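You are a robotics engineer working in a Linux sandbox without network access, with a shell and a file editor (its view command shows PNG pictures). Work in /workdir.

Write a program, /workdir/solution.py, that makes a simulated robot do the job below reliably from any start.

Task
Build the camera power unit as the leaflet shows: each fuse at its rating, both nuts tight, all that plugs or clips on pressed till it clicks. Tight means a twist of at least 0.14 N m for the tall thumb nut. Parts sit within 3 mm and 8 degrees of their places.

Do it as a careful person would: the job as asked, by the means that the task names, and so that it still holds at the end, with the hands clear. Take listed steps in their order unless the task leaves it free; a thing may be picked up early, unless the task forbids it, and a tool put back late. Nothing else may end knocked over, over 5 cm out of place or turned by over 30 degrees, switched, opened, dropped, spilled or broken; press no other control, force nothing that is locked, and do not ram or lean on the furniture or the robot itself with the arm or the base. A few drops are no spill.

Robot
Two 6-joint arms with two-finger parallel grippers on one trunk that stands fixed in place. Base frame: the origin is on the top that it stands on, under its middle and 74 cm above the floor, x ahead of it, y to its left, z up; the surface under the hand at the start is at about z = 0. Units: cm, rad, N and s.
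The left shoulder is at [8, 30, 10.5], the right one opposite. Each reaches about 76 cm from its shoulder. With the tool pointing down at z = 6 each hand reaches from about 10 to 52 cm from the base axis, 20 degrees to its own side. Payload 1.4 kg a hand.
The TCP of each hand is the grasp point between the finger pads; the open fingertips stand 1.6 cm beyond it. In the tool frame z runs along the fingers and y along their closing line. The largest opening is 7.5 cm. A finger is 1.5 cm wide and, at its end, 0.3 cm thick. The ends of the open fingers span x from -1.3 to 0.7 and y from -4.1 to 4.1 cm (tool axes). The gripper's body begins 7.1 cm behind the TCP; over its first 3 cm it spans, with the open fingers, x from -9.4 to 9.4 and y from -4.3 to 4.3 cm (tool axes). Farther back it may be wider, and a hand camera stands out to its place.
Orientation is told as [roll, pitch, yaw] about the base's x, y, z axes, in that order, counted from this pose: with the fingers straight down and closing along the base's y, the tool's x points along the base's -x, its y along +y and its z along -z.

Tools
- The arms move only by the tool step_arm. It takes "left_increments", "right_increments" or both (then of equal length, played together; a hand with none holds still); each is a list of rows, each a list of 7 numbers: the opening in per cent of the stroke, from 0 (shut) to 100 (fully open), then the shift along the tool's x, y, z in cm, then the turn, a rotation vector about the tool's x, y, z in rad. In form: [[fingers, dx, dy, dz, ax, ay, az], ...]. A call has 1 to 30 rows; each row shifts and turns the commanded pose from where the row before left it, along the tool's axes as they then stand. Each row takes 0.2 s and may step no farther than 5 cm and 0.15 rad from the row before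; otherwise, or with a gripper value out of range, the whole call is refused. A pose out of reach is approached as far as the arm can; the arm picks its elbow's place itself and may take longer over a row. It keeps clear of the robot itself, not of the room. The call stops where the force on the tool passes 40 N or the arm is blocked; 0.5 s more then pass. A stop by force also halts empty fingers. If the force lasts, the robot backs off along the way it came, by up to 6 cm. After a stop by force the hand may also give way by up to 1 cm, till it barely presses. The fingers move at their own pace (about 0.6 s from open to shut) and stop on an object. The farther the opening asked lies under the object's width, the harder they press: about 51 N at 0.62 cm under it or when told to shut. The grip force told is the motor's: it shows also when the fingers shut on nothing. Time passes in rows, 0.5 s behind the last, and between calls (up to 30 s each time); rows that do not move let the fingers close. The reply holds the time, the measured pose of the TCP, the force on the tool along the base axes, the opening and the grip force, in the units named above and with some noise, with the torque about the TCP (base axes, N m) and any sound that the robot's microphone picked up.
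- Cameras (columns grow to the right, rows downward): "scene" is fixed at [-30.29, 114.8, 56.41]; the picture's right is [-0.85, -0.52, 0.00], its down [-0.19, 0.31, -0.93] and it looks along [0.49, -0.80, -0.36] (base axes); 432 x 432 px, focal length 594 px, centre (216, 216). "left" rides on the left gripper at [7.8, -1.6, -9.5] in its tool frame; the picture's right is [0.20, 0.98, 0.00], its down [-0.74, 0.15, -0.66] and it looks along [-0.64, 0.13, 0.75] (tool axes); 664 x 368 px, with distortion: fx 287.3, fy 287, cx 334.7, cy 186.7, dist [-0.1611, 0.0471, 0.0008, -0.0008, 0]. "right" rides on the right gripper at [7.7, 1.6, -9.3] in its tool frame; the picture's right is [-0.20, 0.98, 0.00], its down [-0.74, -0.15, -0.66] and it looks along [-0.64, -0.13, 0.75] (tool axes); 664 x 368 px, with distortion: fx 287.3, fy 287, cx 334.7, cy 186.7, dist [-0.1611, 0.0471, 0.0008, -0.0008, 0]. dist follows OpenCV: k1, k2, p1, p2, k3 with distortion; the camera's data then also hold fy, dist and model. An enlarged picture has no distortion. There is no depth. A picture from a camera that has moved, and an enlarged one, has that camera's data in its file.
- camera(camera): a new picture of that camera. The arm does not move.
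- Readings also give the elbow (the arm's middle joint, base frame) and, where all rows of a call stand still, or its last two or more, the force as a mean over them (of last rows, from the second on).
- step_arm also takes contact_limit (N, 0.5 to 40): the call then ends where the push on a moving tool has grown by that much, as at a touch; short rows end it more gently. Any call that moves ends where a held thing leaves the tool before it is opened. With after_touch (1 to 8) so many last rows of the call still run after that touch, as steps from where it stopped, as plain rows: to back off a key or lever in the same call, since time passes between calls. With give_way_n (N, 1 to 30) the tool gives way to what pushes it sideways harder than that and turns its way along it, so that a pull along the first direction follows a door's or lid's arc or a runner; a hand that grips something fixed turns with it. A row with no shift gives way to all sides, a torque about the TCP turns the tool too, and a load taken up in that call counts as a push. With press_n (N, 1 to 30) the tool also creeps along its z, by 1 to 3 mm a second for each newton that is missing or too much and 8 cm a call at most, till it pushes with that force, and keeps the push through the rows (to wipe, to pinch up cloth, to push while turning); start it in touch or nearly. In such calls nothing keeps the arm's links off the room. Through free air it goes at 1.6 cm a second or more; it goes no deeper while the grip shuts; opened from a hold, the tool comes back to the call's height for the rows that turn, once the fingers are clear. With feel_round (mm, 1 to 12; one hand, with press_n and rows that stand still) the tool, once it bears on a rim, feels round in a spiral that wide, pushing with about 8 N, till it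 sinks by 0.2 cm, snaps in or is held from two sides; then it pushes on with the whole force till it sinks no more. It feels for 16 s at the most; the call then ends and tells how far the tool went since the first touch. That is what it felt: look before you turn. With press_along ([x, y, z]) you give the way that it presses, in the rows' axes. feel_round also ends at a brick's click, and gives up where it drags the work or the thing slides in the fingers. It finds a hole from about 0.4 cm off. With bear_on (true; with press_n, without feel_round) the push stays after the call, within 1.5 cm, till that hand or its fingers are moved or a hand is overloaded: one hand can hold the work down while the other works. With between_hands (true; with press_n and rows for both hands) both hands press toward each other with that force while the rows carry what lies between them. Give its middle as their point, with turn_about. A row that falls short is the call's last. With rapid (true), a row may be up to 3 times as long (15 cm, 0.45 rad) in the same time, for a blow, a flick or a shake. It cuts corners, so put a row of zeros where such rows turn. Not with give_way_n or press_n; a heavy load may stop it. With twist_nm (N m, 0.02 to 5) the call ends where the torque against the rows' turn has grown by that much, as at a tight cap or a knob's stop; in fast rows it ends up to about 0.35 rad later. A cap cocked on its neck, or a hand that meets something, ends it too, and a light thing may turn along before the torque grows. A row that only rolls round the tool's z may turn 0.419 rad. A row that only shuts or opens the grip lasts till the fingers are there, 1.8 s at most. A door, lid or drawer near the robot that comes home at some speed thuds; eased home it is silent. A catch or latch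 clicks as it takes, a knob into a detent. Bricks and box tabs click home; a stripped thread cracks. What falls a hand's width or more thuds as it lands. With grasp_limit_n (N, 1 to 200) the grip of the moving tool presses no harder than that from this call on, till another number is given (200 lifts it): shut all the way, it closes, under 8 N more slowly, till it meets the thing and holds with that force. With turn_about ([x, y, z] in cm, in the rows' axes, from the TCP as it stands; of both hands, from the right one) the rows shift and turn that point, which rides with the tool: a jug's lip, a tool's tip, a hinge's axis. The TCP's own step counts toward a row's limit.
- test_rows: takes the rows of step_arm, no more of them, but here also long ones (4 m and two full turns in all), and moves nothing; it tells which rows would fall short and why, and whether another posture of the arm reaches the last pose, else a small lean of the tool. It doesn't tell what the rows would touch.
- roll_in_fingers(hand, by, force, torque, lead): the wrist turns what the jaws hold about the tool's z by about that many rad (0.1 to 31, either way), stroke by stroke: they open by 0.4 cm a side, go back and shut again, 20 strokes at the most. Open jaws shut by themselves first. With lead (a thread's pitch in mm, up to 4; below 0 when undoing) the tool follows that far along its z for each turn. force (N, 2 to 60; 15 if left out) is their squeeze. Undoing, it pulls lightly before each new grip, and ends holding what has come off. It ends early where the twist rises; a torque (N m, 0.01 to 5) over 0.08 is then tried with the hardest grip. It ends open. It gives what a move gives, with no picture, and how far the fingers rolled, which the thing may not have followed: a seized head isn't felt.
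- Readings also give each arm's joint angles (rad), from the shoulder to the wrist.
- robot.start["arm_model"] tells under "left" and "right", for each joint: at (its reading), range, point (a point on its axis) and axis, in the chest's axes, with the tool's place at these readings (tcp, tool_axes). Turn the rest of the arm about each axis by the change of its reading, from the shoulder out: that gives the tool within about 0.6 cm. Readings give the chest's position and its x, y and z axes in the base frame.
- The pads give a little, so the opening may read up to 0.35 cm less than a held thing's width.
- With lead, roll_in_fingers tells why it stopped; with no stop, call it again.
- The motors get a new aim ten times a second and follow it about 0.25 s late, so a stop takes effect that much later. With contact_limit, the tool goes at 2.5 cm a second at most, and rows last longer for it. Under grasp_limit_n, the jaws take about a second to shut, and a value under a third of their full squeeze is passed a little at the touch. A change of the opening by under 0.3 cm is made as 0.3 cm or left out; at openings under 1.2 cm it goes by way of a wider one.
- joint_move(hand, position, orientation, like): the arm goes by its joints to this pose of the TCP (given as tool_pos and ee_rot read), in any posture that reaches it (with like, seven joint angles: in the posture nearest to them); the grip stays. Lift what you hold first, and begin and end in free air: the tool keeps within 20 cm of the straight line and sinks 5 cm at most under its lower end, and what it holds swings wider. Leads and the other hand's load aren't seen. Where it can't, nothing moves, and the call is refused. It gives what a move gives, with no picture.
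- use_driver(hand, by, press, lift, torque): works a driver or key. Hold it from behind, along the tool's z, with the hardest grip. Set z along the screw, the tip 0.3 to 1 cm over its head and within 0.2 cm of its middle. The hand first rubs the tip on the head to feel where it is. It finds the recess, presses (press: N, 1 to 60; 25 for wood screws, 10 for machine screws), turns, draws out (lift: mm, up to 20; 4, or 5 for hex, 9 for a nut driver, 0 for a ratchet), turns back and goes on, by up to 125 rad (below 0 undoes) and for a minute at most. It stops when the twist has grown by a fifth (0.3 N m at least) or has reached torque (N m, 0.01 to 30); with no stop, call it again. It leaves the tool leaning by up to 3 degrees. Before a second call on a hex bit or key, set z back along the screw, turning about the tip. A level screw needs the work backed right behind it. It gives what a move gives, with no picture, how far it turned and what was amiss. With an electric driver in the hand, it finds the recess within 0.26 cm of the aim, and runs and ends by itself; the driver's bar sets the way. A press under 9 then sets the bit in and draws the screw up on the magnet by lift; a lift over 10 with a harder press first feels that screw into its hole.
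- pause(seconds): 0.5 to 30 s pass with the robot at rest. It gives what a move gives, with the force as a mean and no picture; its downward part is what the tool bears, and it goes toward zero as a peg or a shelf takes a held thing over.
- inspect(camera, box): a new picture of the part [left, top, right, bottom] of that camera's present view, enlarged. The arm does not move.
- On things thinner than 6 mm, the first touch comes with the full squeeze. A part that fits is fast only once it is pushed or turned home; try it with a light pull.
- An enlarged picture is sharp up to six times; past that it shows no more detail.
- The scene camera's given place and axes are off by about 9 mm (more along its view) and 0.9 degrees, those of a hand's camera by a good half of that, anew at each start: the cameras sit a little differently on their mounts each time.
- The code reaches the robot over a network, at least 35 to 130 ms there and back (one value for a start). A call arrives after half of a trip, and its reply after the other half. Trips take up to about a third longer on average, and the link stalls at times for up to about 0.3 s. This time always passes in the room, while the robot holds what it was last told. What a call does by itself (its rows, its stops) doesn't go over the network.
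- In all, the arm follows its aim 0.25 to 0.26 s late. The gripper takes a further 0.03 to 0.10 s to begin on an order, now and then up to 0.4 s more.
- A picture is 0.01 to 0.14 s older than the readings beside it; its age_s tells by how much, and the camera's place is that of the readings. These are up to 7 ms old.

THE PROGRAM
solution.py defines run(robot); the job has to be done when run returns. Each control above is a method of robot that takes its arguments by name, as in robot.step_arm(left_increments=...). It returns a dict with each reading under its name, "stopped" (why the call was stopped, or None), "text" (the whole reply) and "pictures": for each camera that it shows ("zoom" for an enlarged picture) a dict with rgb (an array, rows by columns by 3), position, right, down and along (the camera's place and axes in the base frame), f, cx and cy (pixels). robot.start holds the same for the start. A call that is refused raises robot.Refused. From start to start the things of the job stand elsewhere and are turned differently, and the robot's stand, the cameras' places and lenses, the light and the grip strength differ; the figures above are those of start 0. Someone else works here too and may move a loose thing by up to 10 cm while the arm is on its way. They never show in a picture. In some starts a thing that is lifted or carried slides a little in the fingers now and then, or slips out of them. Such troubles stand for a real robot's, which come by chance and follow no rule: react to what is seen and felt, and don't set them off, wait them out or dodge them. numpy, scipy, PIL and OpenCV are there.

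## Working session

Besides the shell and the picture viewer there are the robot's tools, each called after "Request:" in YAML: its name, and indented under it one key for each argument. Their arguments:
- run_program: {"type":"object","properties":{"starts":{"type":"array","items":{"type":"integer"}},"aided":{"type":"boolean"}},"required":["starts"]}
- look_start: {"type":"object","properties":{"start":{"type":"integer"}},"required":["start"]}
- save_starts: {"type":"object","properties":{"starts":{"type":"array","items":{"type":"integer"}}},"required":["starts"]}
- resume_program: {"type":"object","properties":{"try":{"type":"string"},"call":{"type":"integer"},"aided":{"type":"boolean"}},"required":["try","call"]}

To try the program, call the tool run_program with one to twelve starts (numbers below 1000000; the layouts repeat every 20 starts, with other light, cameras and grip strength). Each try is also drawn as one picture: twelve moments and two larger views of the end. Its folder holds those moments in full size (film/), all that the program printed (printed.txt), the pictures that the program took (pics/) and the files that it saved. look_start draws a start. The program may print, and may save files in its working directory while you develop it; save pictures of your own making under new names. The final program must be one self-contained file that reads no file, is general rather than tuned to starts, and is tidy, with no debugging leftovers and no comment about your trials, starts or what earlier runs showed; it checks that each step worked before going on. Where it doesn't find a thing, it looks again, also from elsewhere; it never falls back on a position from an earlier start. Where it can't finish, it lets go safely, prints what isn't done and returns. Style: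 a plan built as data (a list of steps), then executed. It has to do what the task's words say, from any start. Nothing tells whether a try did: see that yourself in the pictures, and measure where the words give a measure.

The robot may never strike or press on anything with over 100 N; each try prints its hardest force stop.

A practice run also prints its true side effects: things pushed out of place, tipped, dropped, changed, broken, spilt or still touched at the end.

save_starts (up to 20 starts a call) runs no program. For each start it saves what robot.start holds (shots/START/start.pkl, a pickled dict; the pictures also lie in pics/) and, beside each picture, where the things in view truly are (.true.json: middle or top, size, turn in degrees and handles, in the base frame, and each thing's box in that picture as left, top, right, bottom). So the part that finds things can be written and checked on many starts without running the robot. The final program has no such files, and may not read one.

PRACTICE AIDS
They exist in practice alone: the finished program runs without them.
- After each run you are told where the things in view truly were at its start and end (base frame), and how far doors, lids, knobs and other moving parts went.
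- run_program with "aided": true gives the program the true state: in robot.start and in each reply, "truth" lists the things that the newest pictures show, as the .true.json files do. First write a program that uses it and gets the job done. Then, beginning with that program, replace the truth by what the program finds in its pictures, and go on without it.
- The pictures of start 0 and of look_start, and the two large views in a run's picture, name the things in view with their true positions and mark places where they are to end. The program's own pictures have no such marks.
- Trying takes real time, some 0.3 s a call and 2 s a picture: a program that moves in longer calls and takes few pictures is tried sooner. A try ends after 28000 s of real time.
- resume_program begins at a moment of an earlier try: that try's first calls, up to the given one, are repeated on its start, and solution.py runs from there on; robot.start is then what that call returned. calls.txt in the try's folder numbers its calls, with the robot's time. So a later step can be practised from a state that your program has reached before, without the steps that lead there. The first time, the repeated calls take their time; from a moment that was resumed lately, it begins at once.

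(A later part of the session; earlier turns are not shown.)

```bash
cd /workdir; ls; wc -l src/*.py dev/*.py
```

```text
dev
pics
runs
shots
solution.py
src
start0
v
   127 src/a_geom.py
   170 src/b_solid.py
    90 src/c_bench.py
    80 src/c_parts.py
   201 src/d_vision.py
   151 src/d_vision2.py
    30 src/d_vision3.py
   116 src/e_arm.py
   300 src/f_move.py
   190 src/g_scene.py
   198 src/h_grasp.py
   181 src/i_look.py
   336 src/j_hands.py
    22 dev/armerr.py
    14 dev/armfit.py
     6 dev/build.py
    37 dev/cal_bench.py
    34 dev/cal_chassis.py
    26 dev/cal_chassis2.py
    29 dev/cal_chassis3.py
    26 dev/cal_finger.py
    42 dev/cal_parts.py
    12 dev/ed.py
    49 dev/ex.py
    36 dev/kin.py
    59 dev/models.py
    14 dev/mont.py
    14 dev/off.py
    12 dev/poses.py
    10 dev/show.py
     5 dev/sol.py
    27 dev/stock.py
     1 dev/t1.py
    24 dev/t2.py
    28 dev/t3.py
    64 dev/t_aid.py
    88 dev/t_collect.py
    18 dev/t_find.py
    13 dev/t_fric.py
    11 dev/t_fric2.py
    29 dev/t_plan.py
    28 dev/t_rec.py
    19 dev/t_run.py
   117 dev/tools.py
  3084 total
```

```bash
cd /workdir; cat src/j_hands.py
```

```text
# ======================================================================== handling the parts

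PUSHES, THREAD_LENGTH, PITCH, TIGHT = (14, 22, 28, 34), 0.55, 0.088, 0.26


class Worker(Lookout):
    def bring(self, part, seat):
        """Take a part, by as many holds as it needs, and fasten it in its seat."""
        for _ in range(10):
            try:
                self.locate(part)
                if self.stands_in(part, seat):
                    return self.fasten(part, seat)
                holds = plan_holds(self.arms, part, seat)
                self.take(holds[0])
                if holds[0].sunk is None:
                    self.hand_over(*holds)
                    holds = holds[1:]
                self.put(holds[0], len(holds) == 1)
            except Trouble as trouble:
                print(f"{part.name}: {trouble}")
                self.recover()
        raise Trouble(f"the {part.name} could not be brought to its place")

    def stands_in(self, part, seat):
        """Whether a part is in its seat, if not yet all the way down."""
        height = part.at[2, 3] - seat[2, 3]
        most = min(part.kind.entry + 0.05, 1.0) if part.kind.fastening and not part.pressed else 0.25
        return part.seated or height < most and self.scene.same(part.kind, part.at, shift(height * Z) @ seat, 0.4, 0.15)

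    def fasten(self, part, seat):
        if part.kind.fastening == "click" and not part.seated:
            self.press_home(part, seat)
        elif part.kind.fastening == "thread":
            self.screw_down(part, seat)
        part.at, part.seated = seat, True

    def recover(self):
        """Empty the hands."""
        for arm in self.arms:
            if arm.load and self.still_held(arm):
                self.set_down(arm)

    # ---- seeing

    def sight(self, arm, part, at, along, about):
        """Fit a part that is expected at a pose in a new enlarged view."""
        view = arm.look(apply(at, part.body.middle), part.body.radius + 2 * np.max(along) + 0.2)
        view.own = [own for own in view.own if own[0] is not part.body]
        around, spread = GROUND + self.scene.solids(part), spread_of(at, along, about, part.body.middle)
        found = max((fit([view], part.body, at, spread * share, around) for share in (1, 1, 0.25)), key=lambda f: f.support)
        note("sight", part.name, round(found.support, 2), found.count, apply(found.at, part.body.middle) - apply(at, part.body.middle),
             rotvec(found.at[:3, :3] @ at[:3, :3].T))
        keep(view, part, found.at, "sight")
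        return view, found

    @staticmethod
    def still_held(arm):
        """Whether the load is still between the fingers; if not, it counts as lost."""
        hold = arm.load
        if arm.gap < 0.45 * hold.width:
            hold.part.in_hand, hold.part.last_seen, arm.load = False, arm.tool[:3, 3] * (1, 1, 0), None
        return arm.load is not None

    def check_hold(self, arm, along, about):
        """See how the load sits in the fingers; gives the view."""
        hold, part = arm.load, arm.load.part
        if not self.still_held(arm):
            raise Trouble("it slipped out of the fingers")
        view = arm.look(apply(arm.tool @ hold.at, part.body.middle), part.body.radius + 0.8)
        at, around = arm.tool @ hold.at, GROUND + self.scene.solids()

        def fitted(along, about):
            spread = spread_of(at, (along, 0.05, along), (0.02, about, 0.02), apply(inv(hold.at), 0.8 * Z), arm.tool[:3, :3])
            return fit([view], part.body, at, spread, around)

        found = max((fitted(along * share, about * share) for share in (1, 1, 0.5)), key=lambda f: f.support)
        if found.support < max(0.8 * hold.support, 0.25):
            wide = max((fitted(0.3, 0.2) for _ in range(6)), key=lambda f: f.support)
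            found = wide if wide.support > 1.15 * found.support else found
        seen = inv(arm.tool) @ found.at
        note("in hand", part.name, round(found.support, 2), found.count, apply(seen, part.body.middle) - apply(hold.at, part.body.middle),
             rotvec(seen[:3, :3] @ hold.at[:3, :3].T), "gap", arm.gap)
        keep(view, part, found.at, "hand")
        if found.support > 0.2:
            hold.at, hold.support = seen, found.support
        return view

    # ---- taking

    def hover(self, arm, tool, gap):
        """Bring an empty hand over a pose, and see where it truly is."""
        self.make_room(arm)
        arm.open_to(gap)
        arm.travel_to(shift(HOVER * way_out(tool)) @ tool)
        arm.anchor(arm.look())

    def take(self, hold):
        arm, part, grip = hold.arm, hold.part, inv(hold.at)
        self.hover(arm, hold.start @ grip, open_gap(hold.width, True))
        view, found = self.sight(arm, part, hold.start, 0.2, (0.03, 0.03, 0.06))
        part.sure = False
        if found.support < 0.16:
            raise Trouble("it does not lie where it was seen")
        part.at = self.scene.settled(part, found.at, view.eye, False)
        arm.drift = shift(apply(part.at, part.body.middle) - apply(found.at, part.body.middle)) @ arm.drift
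        tool = part.at @ grip
        arm.slide(shift(0.9 * way_out(tool)) @ tool)
        arm.ease_to(tool, 0.08)
        note("at part", step_between(tool, arm.tool), arm.reply[arm.side + "_ft_force"])
        self.grip(hold, part.at)
        held = any(self.scene.same(part.kind, part.at, at, 0.4, 0.3) for at in part.kind.holders)
        part.at, part.in_hand = None, True
        if held:
            arm.slide(shift(1.3 * Z) @ arm.tool, pace=0.7)
        arm.rise(HOVER - 1.0 * held)
        self.check_hold(arm, 0.15, 0.1)

    @staticmethod
    def grip(hold, at):
        """Shut the fingers on a part that is at this pose."""
        arm, planned = hold.arm, inv(hold.at)[:3, 3]
        hold.at = inv(arm.tool) @ at
        arm.open_to(0, grasp_limit_n=hold.part.kind.squeeze)
        note("gripped", arm.gap, hold.width, arm.reply[arm.side + "_gripper_force"])
        if abs(arm.gap - hold.width + 0.1) > 0.4 or arm.gap < 0.45 * hold.width:
            arm.open_to(max(open_gap(hold.width, True), arm.gap + 0.6))
            arm.slide(arm.tool @ shift(-HOVER * Z))
            raise Trouble("the grip missed it")
        hold.at, arm.load = shift(-apply(hold.at, planned)[1] * Y) @ hold.at, hold

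    def hand_over(self, give, take):
        giver, taker, part = give.arm, take.arm, give.part
        giver.travel_to(give.goal @ inv(give.at))
        self.check_hold(giver, 0.06, 0.04)
        taker.open_to(open_gap(take.width, True))
        taker.travel_to(giver.tool @ give.at @ inv(take.at) @ shift(-4 * Z), room=0.5)
        view, found = self.sight(taker, part, giver.tool @ give.at, 0.3, 0.03)
        if found.support < 0.2:
            raise Trouble("the other hand did not see it")
        tool = found.at @ inv(take.at)
        taker.slide(tool @ shift(-2.5 * Z))
        taker.ease_to(tool, 0.08, 3, 1.0)
        self.grip(take, found.at)
        giver.load = None
        giver.open_to(open_gap(give.width, True))
        giver.slide(giver.tool @ shift(-5 * Z))
        self.check_hold(taker, 0.15, 0.05)
        self.make_room(taker)

    # ---- putting

    def put(self, hold, for_good=False):
        """Bring the load to the goal of its hold and let it go there."""
        arm, part, kind = hold.arm, hold.part, hold.part.kind
        self.make_room(arm)
        arm.travel_to(shift(max(HOVER, hold.sunk * kind.entry + 1) * Z) @ hold.goal @ inv(hold.at))
        arm.anchor(arm.look())
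        if not hold.sunk:
            self.check_hold(arm, 0.06, 0.04)
            arm.slide(shift(0.6 * Z) @ hold.goal @ inv(hold.at))
            arm.ease_to(shift(-0.03 * Z) @ hold.goal @ inv(hold.at), 0.08, 2, 0.5)
        else:
            self.insert(arm, kind.fastening if for_good else None)
        self.let_go(arm)
        view, found = self.sight(arm, part, part.at, 0.15, 0.05)
        part.sure = found.support > 0.2
        if part.sure:
            part.at = found.at if for_good else self.scene.settled(part, found.at, view.eye)
        note("left at", step_between(hold.goal, found.at), "seated", part.seated)

    def set_down(self, arm):
        """Put the load down on a free spot, in whichever way it can lie steadily."""
        hold, part = arm.load, arm.load.part
        places = np.array([at for spot in spots(self.arms, part, arm.tool[:3, 3]) for at in lying_poses(part, spot, YAWS)] + [hold.start])
        costs = strain(arm, places @ inv(hold.at), np.full(len(places), hold.width), self.scene.relief(), False, HOVER)
        best = np.argmin(costs) if np.isfinite(costs).any() else -1
        hold.goal = places[best]
        hold.sunk = any(self.scene.same(part.kind, hold.goal, at, 0.4, 0.3) for at in part.kind.holders)
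        self.put(hold)

    @staticmethod
    def let_go(arm):
        hold = arm.load
        hold.part.at, hold.part.in_hand, arm.load = arm.tool @ hold.at, False, None
        arm.open_to(open_gap(hold.width, False))
        arm.rise(HOVER)

    def take_bearing(self, arm):
        """See the load and the bench round its goal in one picture."""
        view = self.check_hold(arm, 0.04, 0.02)
        spread = spread_of(EYE, 0.06, 0.004, arm.load.goal[:3, 3])
        found = fit([view], BENCH, EYE, spread, [(TABLE, EYE), *self.scene.solids(), *arm.carried()])
        if found.support > 0.2:
            arm.drift = inv(found.at) @ arm.drift
        return found

    def line_up(self, arm, height, aside=np.zeros(3)):
        """Bring the load to this height over its goal, by what the camera shows of both."""
        hold = arm.load
        for attempt, level in enumerate((height + 0.5, height + 0.15, height, height)):
            arm.ease_to(shift(aside + level * Z) @ hold.goal @ inv(hold.at), 0.06, 2 if attempt else 1)
            found = self.take_bearing(arm)
            miss = (arm.tool @ hold.at)[:3, 3] - hold.goal[:3, 3] - aside
            note("line up", round(found.support, 2), found.count, apply(found.at, hold.goal[:3, 3]) - hold.goal[:3, 3], "miss", miss,
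                 rotvec((arm.tool @ hold.at)[:3, :3] @ hold.goal[:3, :3].T))
            if attempt and norm(miss[:2]) < 0.1:
                break

    @staticmethod
    def height(arm):
        """How far the load is over its goal."""
        hold = arm.load
        return (arm.tool @ hold.at)[2, 3] - hold.goal[2, 3]

    def bear(self, arm, level, force=0.0, stir=0.0):
        """Aim the load at a level over its goal, with more force or after circling about; gives the height that it comes to."""
        hold = arm.load
        goal = shift(max(level, -0.25) * Z) @ hold.goal
        circle = [shift(stir * math.cos(a), stir * math.sin(a), 0) @ goal @ spin(Z * 0.05 * stir * math.sin(2 * a))
                  for a in np.arange(10 * (stir > 0)) * math.pi / 3]
        aims = [arm.aim_for(at @ inv(hold.at), force) for at in circle + [goal] * (2 if force else 1)]
        arm.follow(aims, 1.5 if force or stir else 0.3)
        note("  bear", round(level, 2), round(force), stir, "->", step_between(hold.goal, arm.tool @ hold.at), arm.reply[arm.side + "_ft_force"])
        if not self.still_held(arm):
            raise Trouble("it slipped out of the fingers")
        return self.height(arm)

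    def sink(self, arm):
        """Let the load down as far as it goes under a light push; gives its height then."""
        height, stirs = self.height(arm), [0.3, 0.55]
        while height > 0.2:
            before, height = height, self.bear(arm, height - 0.85)
            while height > max(before - 0.4, 0.3) and stirs:
                height = self.bear(arm, min(height, before) - 0.5, stir=stirs.pop(0))
            if height > before - 0.4:
                break
        return height

    def insert(self, arm, fastening):
        """Put the load into its socket, and push it as hard as the wrist can at this tilt."""
        hold, clicks, entry, till_click = arm.load, arm.clicks, arm.load.part.kind.entry, fastening == "click"
        deep = {"click": min(entry - 0.08, 1.0), "thread": THREAD_LENGTH + 0.2, None: 0.3}[fastening]
        for attempt in range(3):
            self.line_up(arm, entry + 0.25, RANDOM.normal(0, 0.05 * attempt, 3) * (1, 1, 0))
            height, most = self.sink(arm), arm.strength()
            for force in sorted({min(force, most) for force in PUSHES}) if till_click else [10] * int(height > deep - 0.05):
                if arm.clicks == clicks and height < entry + 0.1 and (force <= PUSHES[0] or height < 1.3):
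                    height = self.bear(arm, height - 0.1, force)
            height = self.bear(arm, height, 1.5)
            hold.part.seated, hold.part.pressed = till_click and arm.clicks > clicks, False
            if hold.part.seated:
                return
            self.take_bearing(arm)
            at = arm.tool @ hold.at
            note("  stands at", step_between(hold.goal, at))
            if self.height(arm) < deep and self.scene.same(hold.part.kind, at, shift(self.height(arm) * Z) @ hold.goal, 0.3, 0.15):
                return
            arm.follow([arm.aim_for(shift((entry + 0.8) * Z) @ hold.goal @ inv(hold.at))], 0.5)
            if till_click and self.height(arm) < entry:
                self.bear(arm, self.height(arm), 1.5)
                return
        raise Trouble("it does not go in")

    def screw_down(self, part, seat):
        """Turn a nut that stands on its stud, stroke by stroke, till it is tight."""
        arm, tools = plan_stroke(self.arms, part, seat)
        height, gap, squeeze = np.clip(part.at[2, 3] - seat[2, 3], 0, THREAD_LENGTH), NUT_WIDTH + 1.6, 30
        note("stroke", arm.side, len(tools), "lean", round(math.acos(-tools[0, 2, 2]), 2), "height", height)
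        self.hover(arm, shift(height * Z) @ tools[0], gap)
        arm.slide(shift((height + 0.9) * Z) @ tools[0])
        part.sure = False
        for stroke in range(int(100 / STROKE_STEP / len(tools))):
            if stroke % 4 == 0:
                height += 0.5 * (self.nut_height(arm, part, seat, height) - height)
            way = shift(height * Z) @ tools
            arm.ease_to(way[0], 0.2, 2)
            arm.open_to(0, grasp_limit_n=squeeze)
            if abs(arm.gap - NUT_WIDTH) > 0.4:
                raise Trouble("the grip missed it")
            turned = arm.follow([arm.aim_for(tool, 1.0) for tool in way[1:-2]], twist_nm=0.15)
            step, twist = np.einsum("kij,ij->k", way[:-2, :3, :3], arm.tool[:3, :3]).argmax(), 0
            note("  stroke", stroke, turned, step, step_between(way[step], arm.tool)[:3], arm.reply[arm.side + "_ft_torque"][2], round(height, 2))
            if (not turned or arm.reply[arm.side + "_ft_torque"][2] > 0.7 * TIGHT) and arm.gap > NUT_WIDTH - 0.4:
                step += 2
                arm.follow([arm.aim_for(way[step])] * 4, 0.3)
                twist = arm.reply[arm.side + "_ft_torque"][2]
                note("  twist", twist, step_between(way[step], arm.tool), 1000 * (backward(arm.aim) - arm.q - arm.lead))
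                squeeze = min(squeeze + 6 * (height < 0.1), 50)
            arm.open_to(gap)
            if twist > TIGHT:
                height = self.nut_height(arm, part, seat, height)
                arm.rise(HOVER)
                if height > 0.3:
                    raise Trouble("it binds before it is down")
                return
            arm.slide(*way[step::-1], pace=4)
            height = max(height - PITCH * step * STROKE_STEP / (2 * math.pi), 0)
        raise Trouble("it does not get tight")

    def nut_height(self, arm, part, seat, expected):
        arm.anchor(arm.look())
        found = self.sight(arm, part, shift(expected * Z) @ seat, 0.15, 0.03)[1]
        if found.support < 0.16 or norm((found.at - seat)[:2, 3]) > 0.5:
            raise Trouble("it is not on its stud")
        part.at = shift(np.clip(found.at[2, 3] - seat[2, 3], 0, THREAD_LENGTH) * Z) @ seat
        return part.at[2, 3] - seat[2, 3]

    def press_home(self, part, seat):
        """Press on a part from above, with shut fingers, until it clicks."""
        top = part.at[:3, 3] + Z * part.body.high[2]
        turns = np.array([yaw @ rot(Y * lean) @ TOOL_DOWN for yaw in YAWS for lean in (-0.3, 0, 0.3)])
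        tools = poses(turns, top - turns @ FINGERTIP)
        costs = {arm: strain(arm, shift(0.6 * Z) @ tools, np.zeros(len(tools)), self.scene.relief(), False, HOVER) for arm in self.arms}
        costs = {arm: cost + 30 / np.array([arm.strength(tool) for tool in tools]) for arm, cost in costs.items()}
        arm = min(costs, key=lambda arm: costs[arm].min())
        if np.isinf(costs[arm].min()):
            raise Trouble("there is no room to press on it")
        tool, clicks = tools[costs[arm].argmin()], arm.clicks
        self.hover(arm, tool, 0)
        arm.slide(shift(0.9 * Z) @ tool)
        arm.ease_to(shift(0.3 * Z) @ tool)
        arm.follow([arm.aim_for(shift(-0.3 * Z) @ tool)], 0.3)
        part.pressed = True
        for force in PUSHES:
            if arm.clicks == clicks:
                level = max((arm.tool - tool)[2, 3], -1.2)
                arm.follow([arm.aim_for(shift(level * Z) @ tool, force)] * 2, 1.2)
                note("  pressed", force, (arm.tool - tool)[:3, 3], arm.reply[arm.side + "_ft_force"])
        arm.follow([arm.aim_for(shift(level * Z) @ tool)], 1.5)
        arm.rise(HOVER)
        view, found = self.sight(arm, part, seat, 0.15, 0.05)
        note("pressed home", arm.clicks > clicks, step_between(seat, found.at))
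        if arm.clicks == clicks and (found.support < 0.25 or not self.scene.same(part.kind, found.at, seat, 0.15, 0.1)):
            part.sure = False
            raise Trouble("it does not click")
```

```bash
cd /workdir; cat src/g_scene.py src/i_look.py
```

```text
# ======================================================================== what is known of the scene

GROUND = [(BENCH, EYE), (TABLE, EYE)]
YAWS = np.array([rot(Z * yaw) for yaw in np.arange(36) * math.pi / 18])
LIKELY, SURE, CLEAR = 0.7, 0.95, 1.15


class Part:
    """One of the things of the job; at is None while it is lost or in a hand, and sure once it was seen from close by."""

    def __init__(self, name, kind):
        self.name, self.kind, self.body = name, kind, kind.body
        self.at, self.sure, self.seated, self.in_hand, self.pressed = None, False, False, False, False
        self.last_seen, self.vouched = None, False

    @property
    def middle(self):
        return apply(self.at, self.body.middle)


class Scene:
    def __init__(self, parts):
        self.parts, self.scenery, self.reliefs = parts, [(SCENERY, EYE)], {}
        self.fixed = Relief([(BENCH, EYE), (SCENERY, EYE)])
        self.unknown, self.views, self.mistaken = 7.0, [], []

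    def solids(self, without=None):
        return [(part.body, part.at) for part in self.parts if part.at is not None and part is not without]

    def relief(self, without=None):
        solids = self.solids(without)
        key = b"".join(at.tobytes() for _, at in solids)
        if key not in self.reliefs:
            self.reliefs = dict(list(self.reliefs.items())[-2:] + [(key, Relief(solids, self.fixed))])
        return self.reliefs[key]

    def hovering(self, part, at, relief):
        """How far a part at this pose is over what could bear it."""
        points = apply(at, part.kind.points)
        return float((points[:, 2] - relief.height(points)).min())

    def recognise(self, part, views, place, reach, seeds=()):
        """The poses that a part near this place may have, each with its merit, the best first."""
        kind, body, relief = part.kind, part.body, self.relief(part)
        clues = [Clues(view, body, place, reach, GROUND + self.solids(part)) for view in views]
        held = [at for at in kind.holders if norm((apply(at, body.middle) - place)[:2]) < reach + 0.5]
        turns = np.vstack([(YAWS[:, None] @ kind.rests).reshape(-1, 3, 3), TILTS[::1 + 4 * (len(kind.alike) > 2)]])
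        found = []
        for merit, at in guesses(clues, body, turns, place, reach, relief, [*held, *seeds], kind.alike):
            if not any(self.same(kind, at, other, 0.4, 0.25) for other in held):
                ups = (kind.alike[:, None, :3, :3] @ kind.rests[:, 2, :, None]).reshape(-1, 3)
                merit -= 0.08 * ((ups @ at[2, :3]).max() < 0.985) + 0.15 * np.clip(abs(self.hovering(part, at, relief)) - 0.3, 0, 1)
            found.append((merit - 0.6 * self.other_colour(part, at, views), at))
        return sorted(found, key=lambda f: -f[0])

    def weigh(self, part, at, views):
        """The mean merit of a pose, bettered in each view on its own, and the pose as the last view has it."""
        merits, around = [], GROUND + self.solids(part)
        for view in views:
            clues = Clues(view, part.body, apply(at, part.body.middle), 0.5, around)
            clues.soften(0.06 + 0.02 * part.body.radius)
            merit, rough = improve([clues], part.body, at, 0.12, 0.04)
            found = fit([view], part.body, rough, spread_of(rough, 0.1, 0.04, part.body.middle), around)
            merits.append(0.5 * merit + 1.6 * found.support)
        return np.mean(merits) - 0.6 * self.other_colour(part, at, views), found.at

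    def contest(self, part, at, view):
        """How clearly the paint in a view speaks for a pose (1) or for its twin (-1)."""
        outline = view.project(apply(at, part.body.corners))
        grid = np.stack(np.meshgrid(*np.linspace(outline.min(0), outline.max(0), 110).T), -1)
        pixels, others = grid.reshape(-1, 2), GROUND + self.solids(part) + view.own
        (_, _, mine, which), (_, _, twins, which_else) = (cast([(part.body, p), *others], view.eye, view.rays(pixels))
                                                          for p in (at, at @ part.kind.twin))
        differ = (which == 0) & (which_else == 0) & (np.abs(mine - twins).sum(1) > 40) & view.holds(pixels)
        differ = cv2.erode(np.uint8(differ).reshape(110, 110), np.ones((3, 3))).ravel() > 0
        seen = view.colours(pixels)[differ] if differ.any() else mine[differ]
        return (paint_likeness(seen, mine[differ]) - paint_likeness(seen, twins[differ])).sum() / (differ.sum() + 40)

    def settled(self, part, at, eye, respin=True):
        """A pose as seen from an eye, put right where the part evidently stands in a holder or lies flat."""
        kind, middle = part.kind, apply(at, part.body.middle)
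        if len(kind.alike) > 2 and respin:
            level = np.cross(at[:3, 2], Z) if abs(at[2, 2]) < 0.98 else X
            at = at @ spin(Z * math.atan2(level @ at[:3, 1], level @ at[:3, 0]))
        ups = (kind.alike[:, None, :3, :3] @ kind.rests[:, 2, :, None]).reshape(-1, 3)
        up = at[:3, :3] @ ups[np.argmax(ups @ at[2, :3])]
        if up[2] > 0.997:
            at = shift(middle) @ pose(turn_onto(up, Z)) @ shift(-middle) @ at
        over = [at[2, 3] - holder[2, 3] for holder in kind.holders if self.same(kind, at, holder, 0.6, 0.3)]
        over = over[0] if over else self.hovering(part, at, self.relief(part))
        sight = (eye - middle) / max(eye[2] - middle[2], 1)
        return shift(-over * sight) @ at if abs(over) < 0.45 else at

    @staticmethod
    def other_colour(part, at, views):
        """Whether a fuse at this pose has the colour of another rating."""
        if part.kind not in FUSES.values():
            return False
        points = apply(at, spiral(30) * (0.1, 0.6, 0.3) + 0.6 * Z)
        seen = np.median(np.vstack([view.colours(view.project(points)) for view in views]), 0)
        return part.kind is not max(FUSES.values(), key=lambda kind: unit(kind.body.pieces[0].colour) @ seen)

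    @staticmethod
    def same(kind, a, b, along, about):
        """Whether two poses of a part differ by no more than that, as far as its shape tells."""
        turns = np.einsum("kij,ij->k", (a @ kind.alike)[:, :3, :3], b[:3, :3])
        slack = about + (math.pi / 24 if len(kind.alike) > 2 else 0)
        return turns.max() > 1 + 2 * math.cos(slack) and norm(apply(a, kind.body.middle) - apply(b, kind.body.middle)) < along

    def oddities(self, view):
        """At half a view's size: its colours, where the ground shows, where that looks odd, and its odd edges."""
        pixels = np.stack(np.meshgrid(*(np.arange(0, n - 1, 2) + 0.5 for n in view.size)), -1)
        shape, seen = pixels.shape[:2], view.colours(pixels, 0.6)
        reach, normal, colour, which = cast(GROUND + self.solids() + self.scenery + view.own, view.eye, view.rays(pixels.reshape(-1, 2)))
        look = np.float32(np.c_[colour / 60, normal, np.log(np.minimum(reach, 99)) * 5]).reshape(*shape, -1)
        expected = (cv2.morphologyEx(look, cv2.MORPH_GRADIENT, np.ones((3, 3))).max(2) > 0.4)
        ground = ((which >= 0) & (which < 2) & view.holds(pixels.reshape(-1, 2))).reshape(shape)
        usual = cv2.dilate(paint_likeness(seen, colour.reshape(*shape, 3)), np.ones((3, 3)))
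        change = np.linalg.norm(cv2.morphologyEx(seen, cv2.MORPH_GRADIENT, np.ones((3, 3))), axis=2) / (30 + np.linalg.norm(seen, axis=2))
        sharp = np.clip(change / 0.15 - 0.6, 0, 1) * (cv2.dilate(np.uint8(expected), np.ones((3, 3))) == 0)
        return seen, cv2.erode(np.uint8(ground), np.ones((3, 3))), 1 - usual, sharp

    def candidates(self, part, views, oddities, count):
        """Places where the views show something of a part's colours that is not known yet."""
        cell, body, look = 0.3, part.body, looks(part.body)
        grid = np.stack(np.meshgrid(np.arange(-34, 28, cell), np.arange(-54, 54, cell), [0.0]), -1)[:, :, 0]
        ground = cv2.erode(self.fixed.height(grid), np.ones((5, 5)))
        grid[..., 2] = np.minimum(ground, WALL_TOP) + 0.6 * np.min(body.high - body.low)
        paints = [paint for i, paint in enumerate(look.paints) if (look.paint[SIGHTLINES[:, 2] > 0] == i).mean() > 0.1]
        total, weight = np.zeros(grid.shape[:2]), np.full(grid.shape[:2], 0.5)
        for view, (seen, shown, odd, sharp) in zip(views, oddities):
            like = np.max([paint_likeness(seen, paint) for paint in paints], 0)
            evidence = like * odd + 0.5 * sharp * cv2.dilate(like, np.ones((3, 3)))
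            pixels = np.float32(view.project(grid) / 2 - 0.25)
            shown = cv2.remap(shown, pixels, None, cv2.INTER_NEAREST) * (np.linalg.norm(grid - view.eye, axis=2) < 48)
            total += shown * cv2.remap(np.float32(evidence), pixels, None, cv2.INTER_LINEAR)
            weight += shown
        score = cv2.GaussianBlur(total / weight * (ground < 4), (0, 0), 0.4 * body.radius / cell)
        for other in self.parts:
            if other.at is not None:
                near = np.linalg.norm(grid - other.middle, axis=2) < other.body.radius + 1
                score[near] *= other.body.clearance(apply(inv(other.at), grid[near])) > 0.15
        for kind, place in self.mistaken:
            score[np.linalg.norm((grid - place)[..., :2], axis=2) < 0.6 * body.radius] *= kind is not part.kind
        peaks = (score == cv2.dilate(score, np.ones((5, 5)))) & (score > max(0.2 * score.max(), 0.02))
        return grid[peaks][np.argsort(-score[peaks])[:count]]

    def vacant_holders(self, part):
        return [at for at in part.kind.holders
                if all(body.clearance(apply(inv(other) @ at, part.kind.points)).min() > 0 for body, other in self.solids(part))]

    def best_views(self, views, place, radius, count=3):
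        """Those of the views that show a place best."""
        ball, rated = place + 0.7 * radius * spiral(16) * (1, 1, 0.3), []
        for view in views:
            reach = cast(self.scenery + view.own + [(BENCH, EYE)], view.eye, unit(ball - view.eye))[0]
            shown = view.holds(view.project(ball)) & (reach > norm(place - view.eye) - radius - 0.5)
            if shown.mean() > 0.55:
                rated.append((shown.mean() ** 2 * view.f / norm(place - view.eye), view))
        return [view for _, view in sorted(rated, key=lambda r: -r[0])[:count]]

    def suspects(self, part, count):
        """The poses that the views of the survey suggest for a lost part, each with its merit, the best first."""
        for view in self.views:
            view.oddities = view.oddities or self.oddities(view)
        places = list(self.candidates(part, self.views, [view.oddities for view in self.views], count))
        places += [apply(at, part.body.middle) for at in self.vacant_holders(part) if at[0, 0] > 0
                   and not any(kind is part.kind and norm(place - apply(at, part.body.middle)) < 0.6 for kind, place in self.mistaken)]
        found = []
        for place in places:
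            views = self.best_views(self.views, place, part.body.radius, 2)
            if views and max([merit for merit, _ in found], default=0) < CLEAR:
                found.append(self.recognise(part, views, place, 0.6 + 0.35 * part.body.radius)[0])
                note("  suspect", part.name, place, len(views), round(found[-1][0], 2))
        return sorted(found, key=lambda f: -f[0])


def note(*things):
    print(*things)


def keep(view, part, at, tag):
    KEPT.append((view, part, at, tag))


KEPT = []


def said(reply):
    return " | ".join(line for line in reply["text"].split("\n") if not line.startswith(("left_", "right_", "time_s", "chest")) and "joints allow" not in line and "stops so far" not in line)
# ======================================================================== getting to know the scene


def all_parts():
    """The things of the job, those first that are the hardest to mistake."""
    kinds = [("fuse guard", GUARD), ("battery", BATTERY), ("relay", RELAY), *[("terminal block", TERMINAL)] * 4,
             *[("thumb nut", NUT)] * 2, ("supply module", MODULE), ("tamper contact", TAMPER), ("buzzer", BUZZER),
             *[(f"{amps} A fuse", FUSES[amps]) for amps in (3, 10, 5)], ("battery clip", CLIP), ("2 A fuse", FUSES[2])]
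    return [Part(name, kind) for name, kind in kinds]


class Lookout:
    """The two arms as the eyes of the job."""

    def __init__(self, robot):
        self.robot, self.scene = robot, Scene(all_parts())
        self.arms = left, right = Arm(robot, self.scene, "left"), Arm(robot, self.scene, "right")
        left.other, right.other = right, left

    def get_bearings(self):
        for arm in self.arms:
            self.find_chassis(arm)
        for arm in self.arms:
            self.make_room(arm)
            for view in self.tour(arm, np.array([(-4, 3, PCB_TOP), (3, -3, PCB_TOP)]), 3, 3):
                self.scene.views.append(view)
            if not any(arm.find_fingers() for _ in range(3)):
                raise Trouble(f"the {arm.side} fingers were not seen")
        base = nudged(self.arms[0].linkage.foot, self.arms[0].linkage.errors[:6]) @ inv(self.arms[0].foot)
        self.scene.scenery.append((TRUNK, base))
        self.scene.fixed.add(TRUNK, base)
        self.scene.reliefs.clear()

    def find_chassis(self, arm):
        """From postures that are safe wherever it stands."""
        inward = -np.sign(arm.foot[1, 3])
        turns = np.array([rot((x, y, z)) for x in (-0.1, 0, 0.1) for y in (-0.1, 0, 0.1) for z in (-0.15, 0, 0.15)])
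        for x, y, yaw in ((23, 16, 0.7), (20, 15, 0.4), (26, 17, 1.0), (19, 18, 0.8)):
            goal = backward(inv(arm.foot) @ pose(tool_turn(0, -0.1, inward * yaw), (x, -inward * y, 17)))
            if not arm.follow(forward(np.linspace(backward(arm.aim), goal, 12)[1:])[0]):
                continue
            view = arm.look()
            guess = guesses([Clues(view, CHASSIS, CHASSIS.middle, 11, [])], CHASSIS, turns, CHASSIS.middle, 11, Relief([]))[0][1]
            off = view.on_level(view.project(apply(guess, CHASSIS.middle)), CHASSIS.middle[2]) - CHASSIS.middle
            arm.expose(view.moved(shift(-off)))
            sight = turn_onto(Z, unit(view.eye))
            starts = [EYE, EYE, EYE, *[shift(-off) @ guess] * 2]
            found = max((fit([view], BENCH, at, spread_of(at, (0.45, 0.45, 1.3), 0.05, CHASSIS.middle, sight), [(TABLE, EYE)], 500)
                         for at in starts), key=lambda f: f.support)
            note("chassis", arm.side, off, round(found.support, 2), step_between(EYE, found.at))
            if found.support > 0.27:
                arm.linkage.foot = shift(-off) @ arm.linkage.foot
                arm.linkage.learn(view.q, view.moved(inv(found.at)).at, found.spread)
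                return
        raise Trouble("the chassis was not found")

    @staticmethod
    def make_room(arm):
        """Park the other arm, high up and swung outward."""
        other = arm.other
        parked = np.array([0.45 * np.sign(other.foot[1, 3]), -0.25, 1.25, 1.35, 0, 0])
        if other.stride(other.q, parked) > 3:
            other.travel(parked)

    @staticmethod
    def tour(arm, targets, times, most, near=20, far=29):
        """Views from a few postures, in which each target shows so many times."""
        q, cameras, shown = arm.vantages(targets, near, far)
        wanted, fresh = np.full(len(targets), float(times)), np.ones(len(q))
        for _ in range(most):
            gain = shown @ wanted ** 2 / len(targets) * fresh
            if len(q) == 0 or gain.max() < 0.01:
                return
            best = np.argmax(gain / (150 + arm.stride(q, arm.q)))
            fresh *= np.clip(np.linalg.norm(cameras[:, :3, 3] - cameras[best, :3, 3], axis=1) / 12, 0, 1)
            try:
                arm.travel(q[best])
            except Trouble:
                continue
            view = arm.look()
            if arm.anchor(view) or len(arm.linkage.sightings) > 3:
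                wanted = np.maximum(wanted - shown[best], 0)
                yield view

    def survey(self, arms):
        """Take pictures of all the room that parts may lie in."""
        for arm in arms:
            outward = np.sign(arm.foot[1, 3])
            targets = np.array([(x, outward * y, 0.0) for x in range(-24, 19, 3) for y in range(0, 46, 3)])
            targets[:, 2] = self.scene.fixed.height(targets)
            self.make_room(arm)
            views = list(self.tour(arm, targets[self.scene.fixed.height(targets, 5) < 4], 2, 8))
            self.scene.views = [view for view in self.scene.views if view.arm is not arm] + views

    def take_stock(self):
        self.survey(self.arms[::-1])
        for part in self.scene.parts:
            merit, at = (self.scene.suspects(part, 3) or [(0, None)])[0]
            part.at = at if merit > LIKELY else None
            note("stock", part.name, round(merit, 2), None if at is None else apply(at, part.body.middle))
        self.scene.unknown = 0.0

    def arm_near(self, place):
        return min(self.arms, key=lambda arm: norm(arm.linkage.foot[:3, 3] - place))

    def close_ups(self, place, radius, faces=lambda: [Z]):
        """Enlarged views of a place, each from another side, and if possible onto one of the faces."""
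        for arm in sorted(self.arms, key=lambda arm: norm(arm.linkage.foot[:3, 3] - place)):
            top = place + Z * max(self.scene.relief().height(place) - place[2], 0)
            self.make_room(arm)
            q, cameras, shown = arm.vantages(top[None], 12 + radius, 19 + radius, 5000)
            q, sides = q[shown[:, 0]], unit(cameras[shown[:, 0], :3, 3] - place)
            novelty = 1 - 0.5 * np.abs(sides[:, 2] - 0.8)
            for _ in range(min(len(q), 6)):
                facing = np.clip((sides @ np.transpose(faces())).max(1), 0.15, 0.6)
                best = np.argmax(novelty * facing / (100 + arm.stride(q, arm.q)))
                novelty *= np.clip(np.linalg.norm(sides - sides[best], axis=1), 0, 1)
                try:
                    arm.travel(q[best])
                except Trouble:
                    continue
                arm.anchor(arm.look())
                yield arm.look(place, radius)

    def examine(self, part, guess):
        """Look from close by whether a part lies about there, and how. True if it does."""
        scene, kind, body = self.scene, part.kind, part.body
        part.at, place, reach = guess, apply(guess, body.middle), 0.4 + 0.25 * body.radius
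        views, ranking, votes, marked = [], [(0, guess)], [], kind.telltale is not None

        def telltales():
            return [(ranking[0][1] @ turn)[:3, :3] @ kind.telltale for turn in (EYE, kind.twin)] if marked else [Z]

        def side(a, b):
            """1 if two poses are the same, -1 if they are twins."""
            return int(scene.same(kind, a, b, 1, 0.5)) - int(marked and scene.same(kind, a @ kind.twin, b, 1, 0.5))

        for view in itertools.islice(self.close_ups(place, body.radius + reach, telltales), 4):
            views.append(view)
            found = scene.recognise(part, [view], place, reach, [guess])
            rivals = [at for _, at in distinct(found[:3] + ranking[:3], kind.alike, 4)]
            ranking = distinct([scene.weigh(part, at, views) for at in rivals + [rivals[0] @ kind.twin] * marked], kind.alike, 4)
            merit, best = ranking[0]
            lead = merit - max([m for m, at in ranking if not side(best, at)], default=0)
            if marked:
                votes.append((best, scene.contest(part, best, view)))
            vote = sum(side(best, at) * v for at, v in votes) + 0.5 * sum(merit - m for m, at in ranking if side(best, at) < 0)
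            note("examine", part.name, [round(m, 2) for m, _ in found[:3]], [round(m, 2) for m, _ in ranking], round(lead, 2), round(vote, 2))
            keep(view, part, best, "examine")
            if merit < 0.6 * SURE and len(views) > 1 or merit > SURE and lead * len(views) > 0.12 and abs(vote) >= 0.3 * marked:
                break
        part.sure = ranking[0][0] > 0.9 * SURE
        part.at = scene.settled(part, best @ kind.twin if vote < 0 else best, views[-1].eye) if part.sure else None
        if not part.sure:
            scene.mistaken.append((kind, place))
        return part.sure

    def read_ratings(self):
        """The rating that is printed beside each fuse holder."""
        evidence = np.zeros((len(ROW_Y), len(FUSES)))
        orders = np.array(list(itertools.permutations(range(len(FUSES)))))
        for view in self.close_ups(np.array([LABEL_X, np.mean(ROW_Y), PCB_TOP]), 6.5):
            matches = np.array([label_matches(view, y, FUSES) for y in ROW_Y])
            evidence += matches * (matches.max(1, keepdims=True) > 0.8)
            totals = evidence[np.arange(len(ROW_Y)), orders].sum(1)
            note("ratings", matches.ravel(), np.diff(np.sort(totals))[-1])
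            if np.diff(np.sort(totals))[-1] > 0.08:
                return [list(FUSES)[i] for i in orders[totals.argmax()]]
        raise Trouble("the ratings on the circuit board could not be read")

    def locate(self, part):
        """Make sure where and how a part lies; if it is lost, look for it again and again."""
        if part.sure or part.at is not None and self.examine(part, part.at):
            return
        for arms in ([], [self.arms[part.kind in (RELAY, BUZZER, TAMPER, GUARD, BATTERY, CLIP)]], self.arms, self.arms):
            self.survey(arms)
            if len(arms) > 1:
                self.scene.mistaken.clear()
            if any(merit > 0.7 * LIKELY and self.examine(part, at) for merit, at in self.scene.suspects(part, 5)[:2 + len(arms)]):
                return
        raise Trouble(f"the {part.name} was not found")
```

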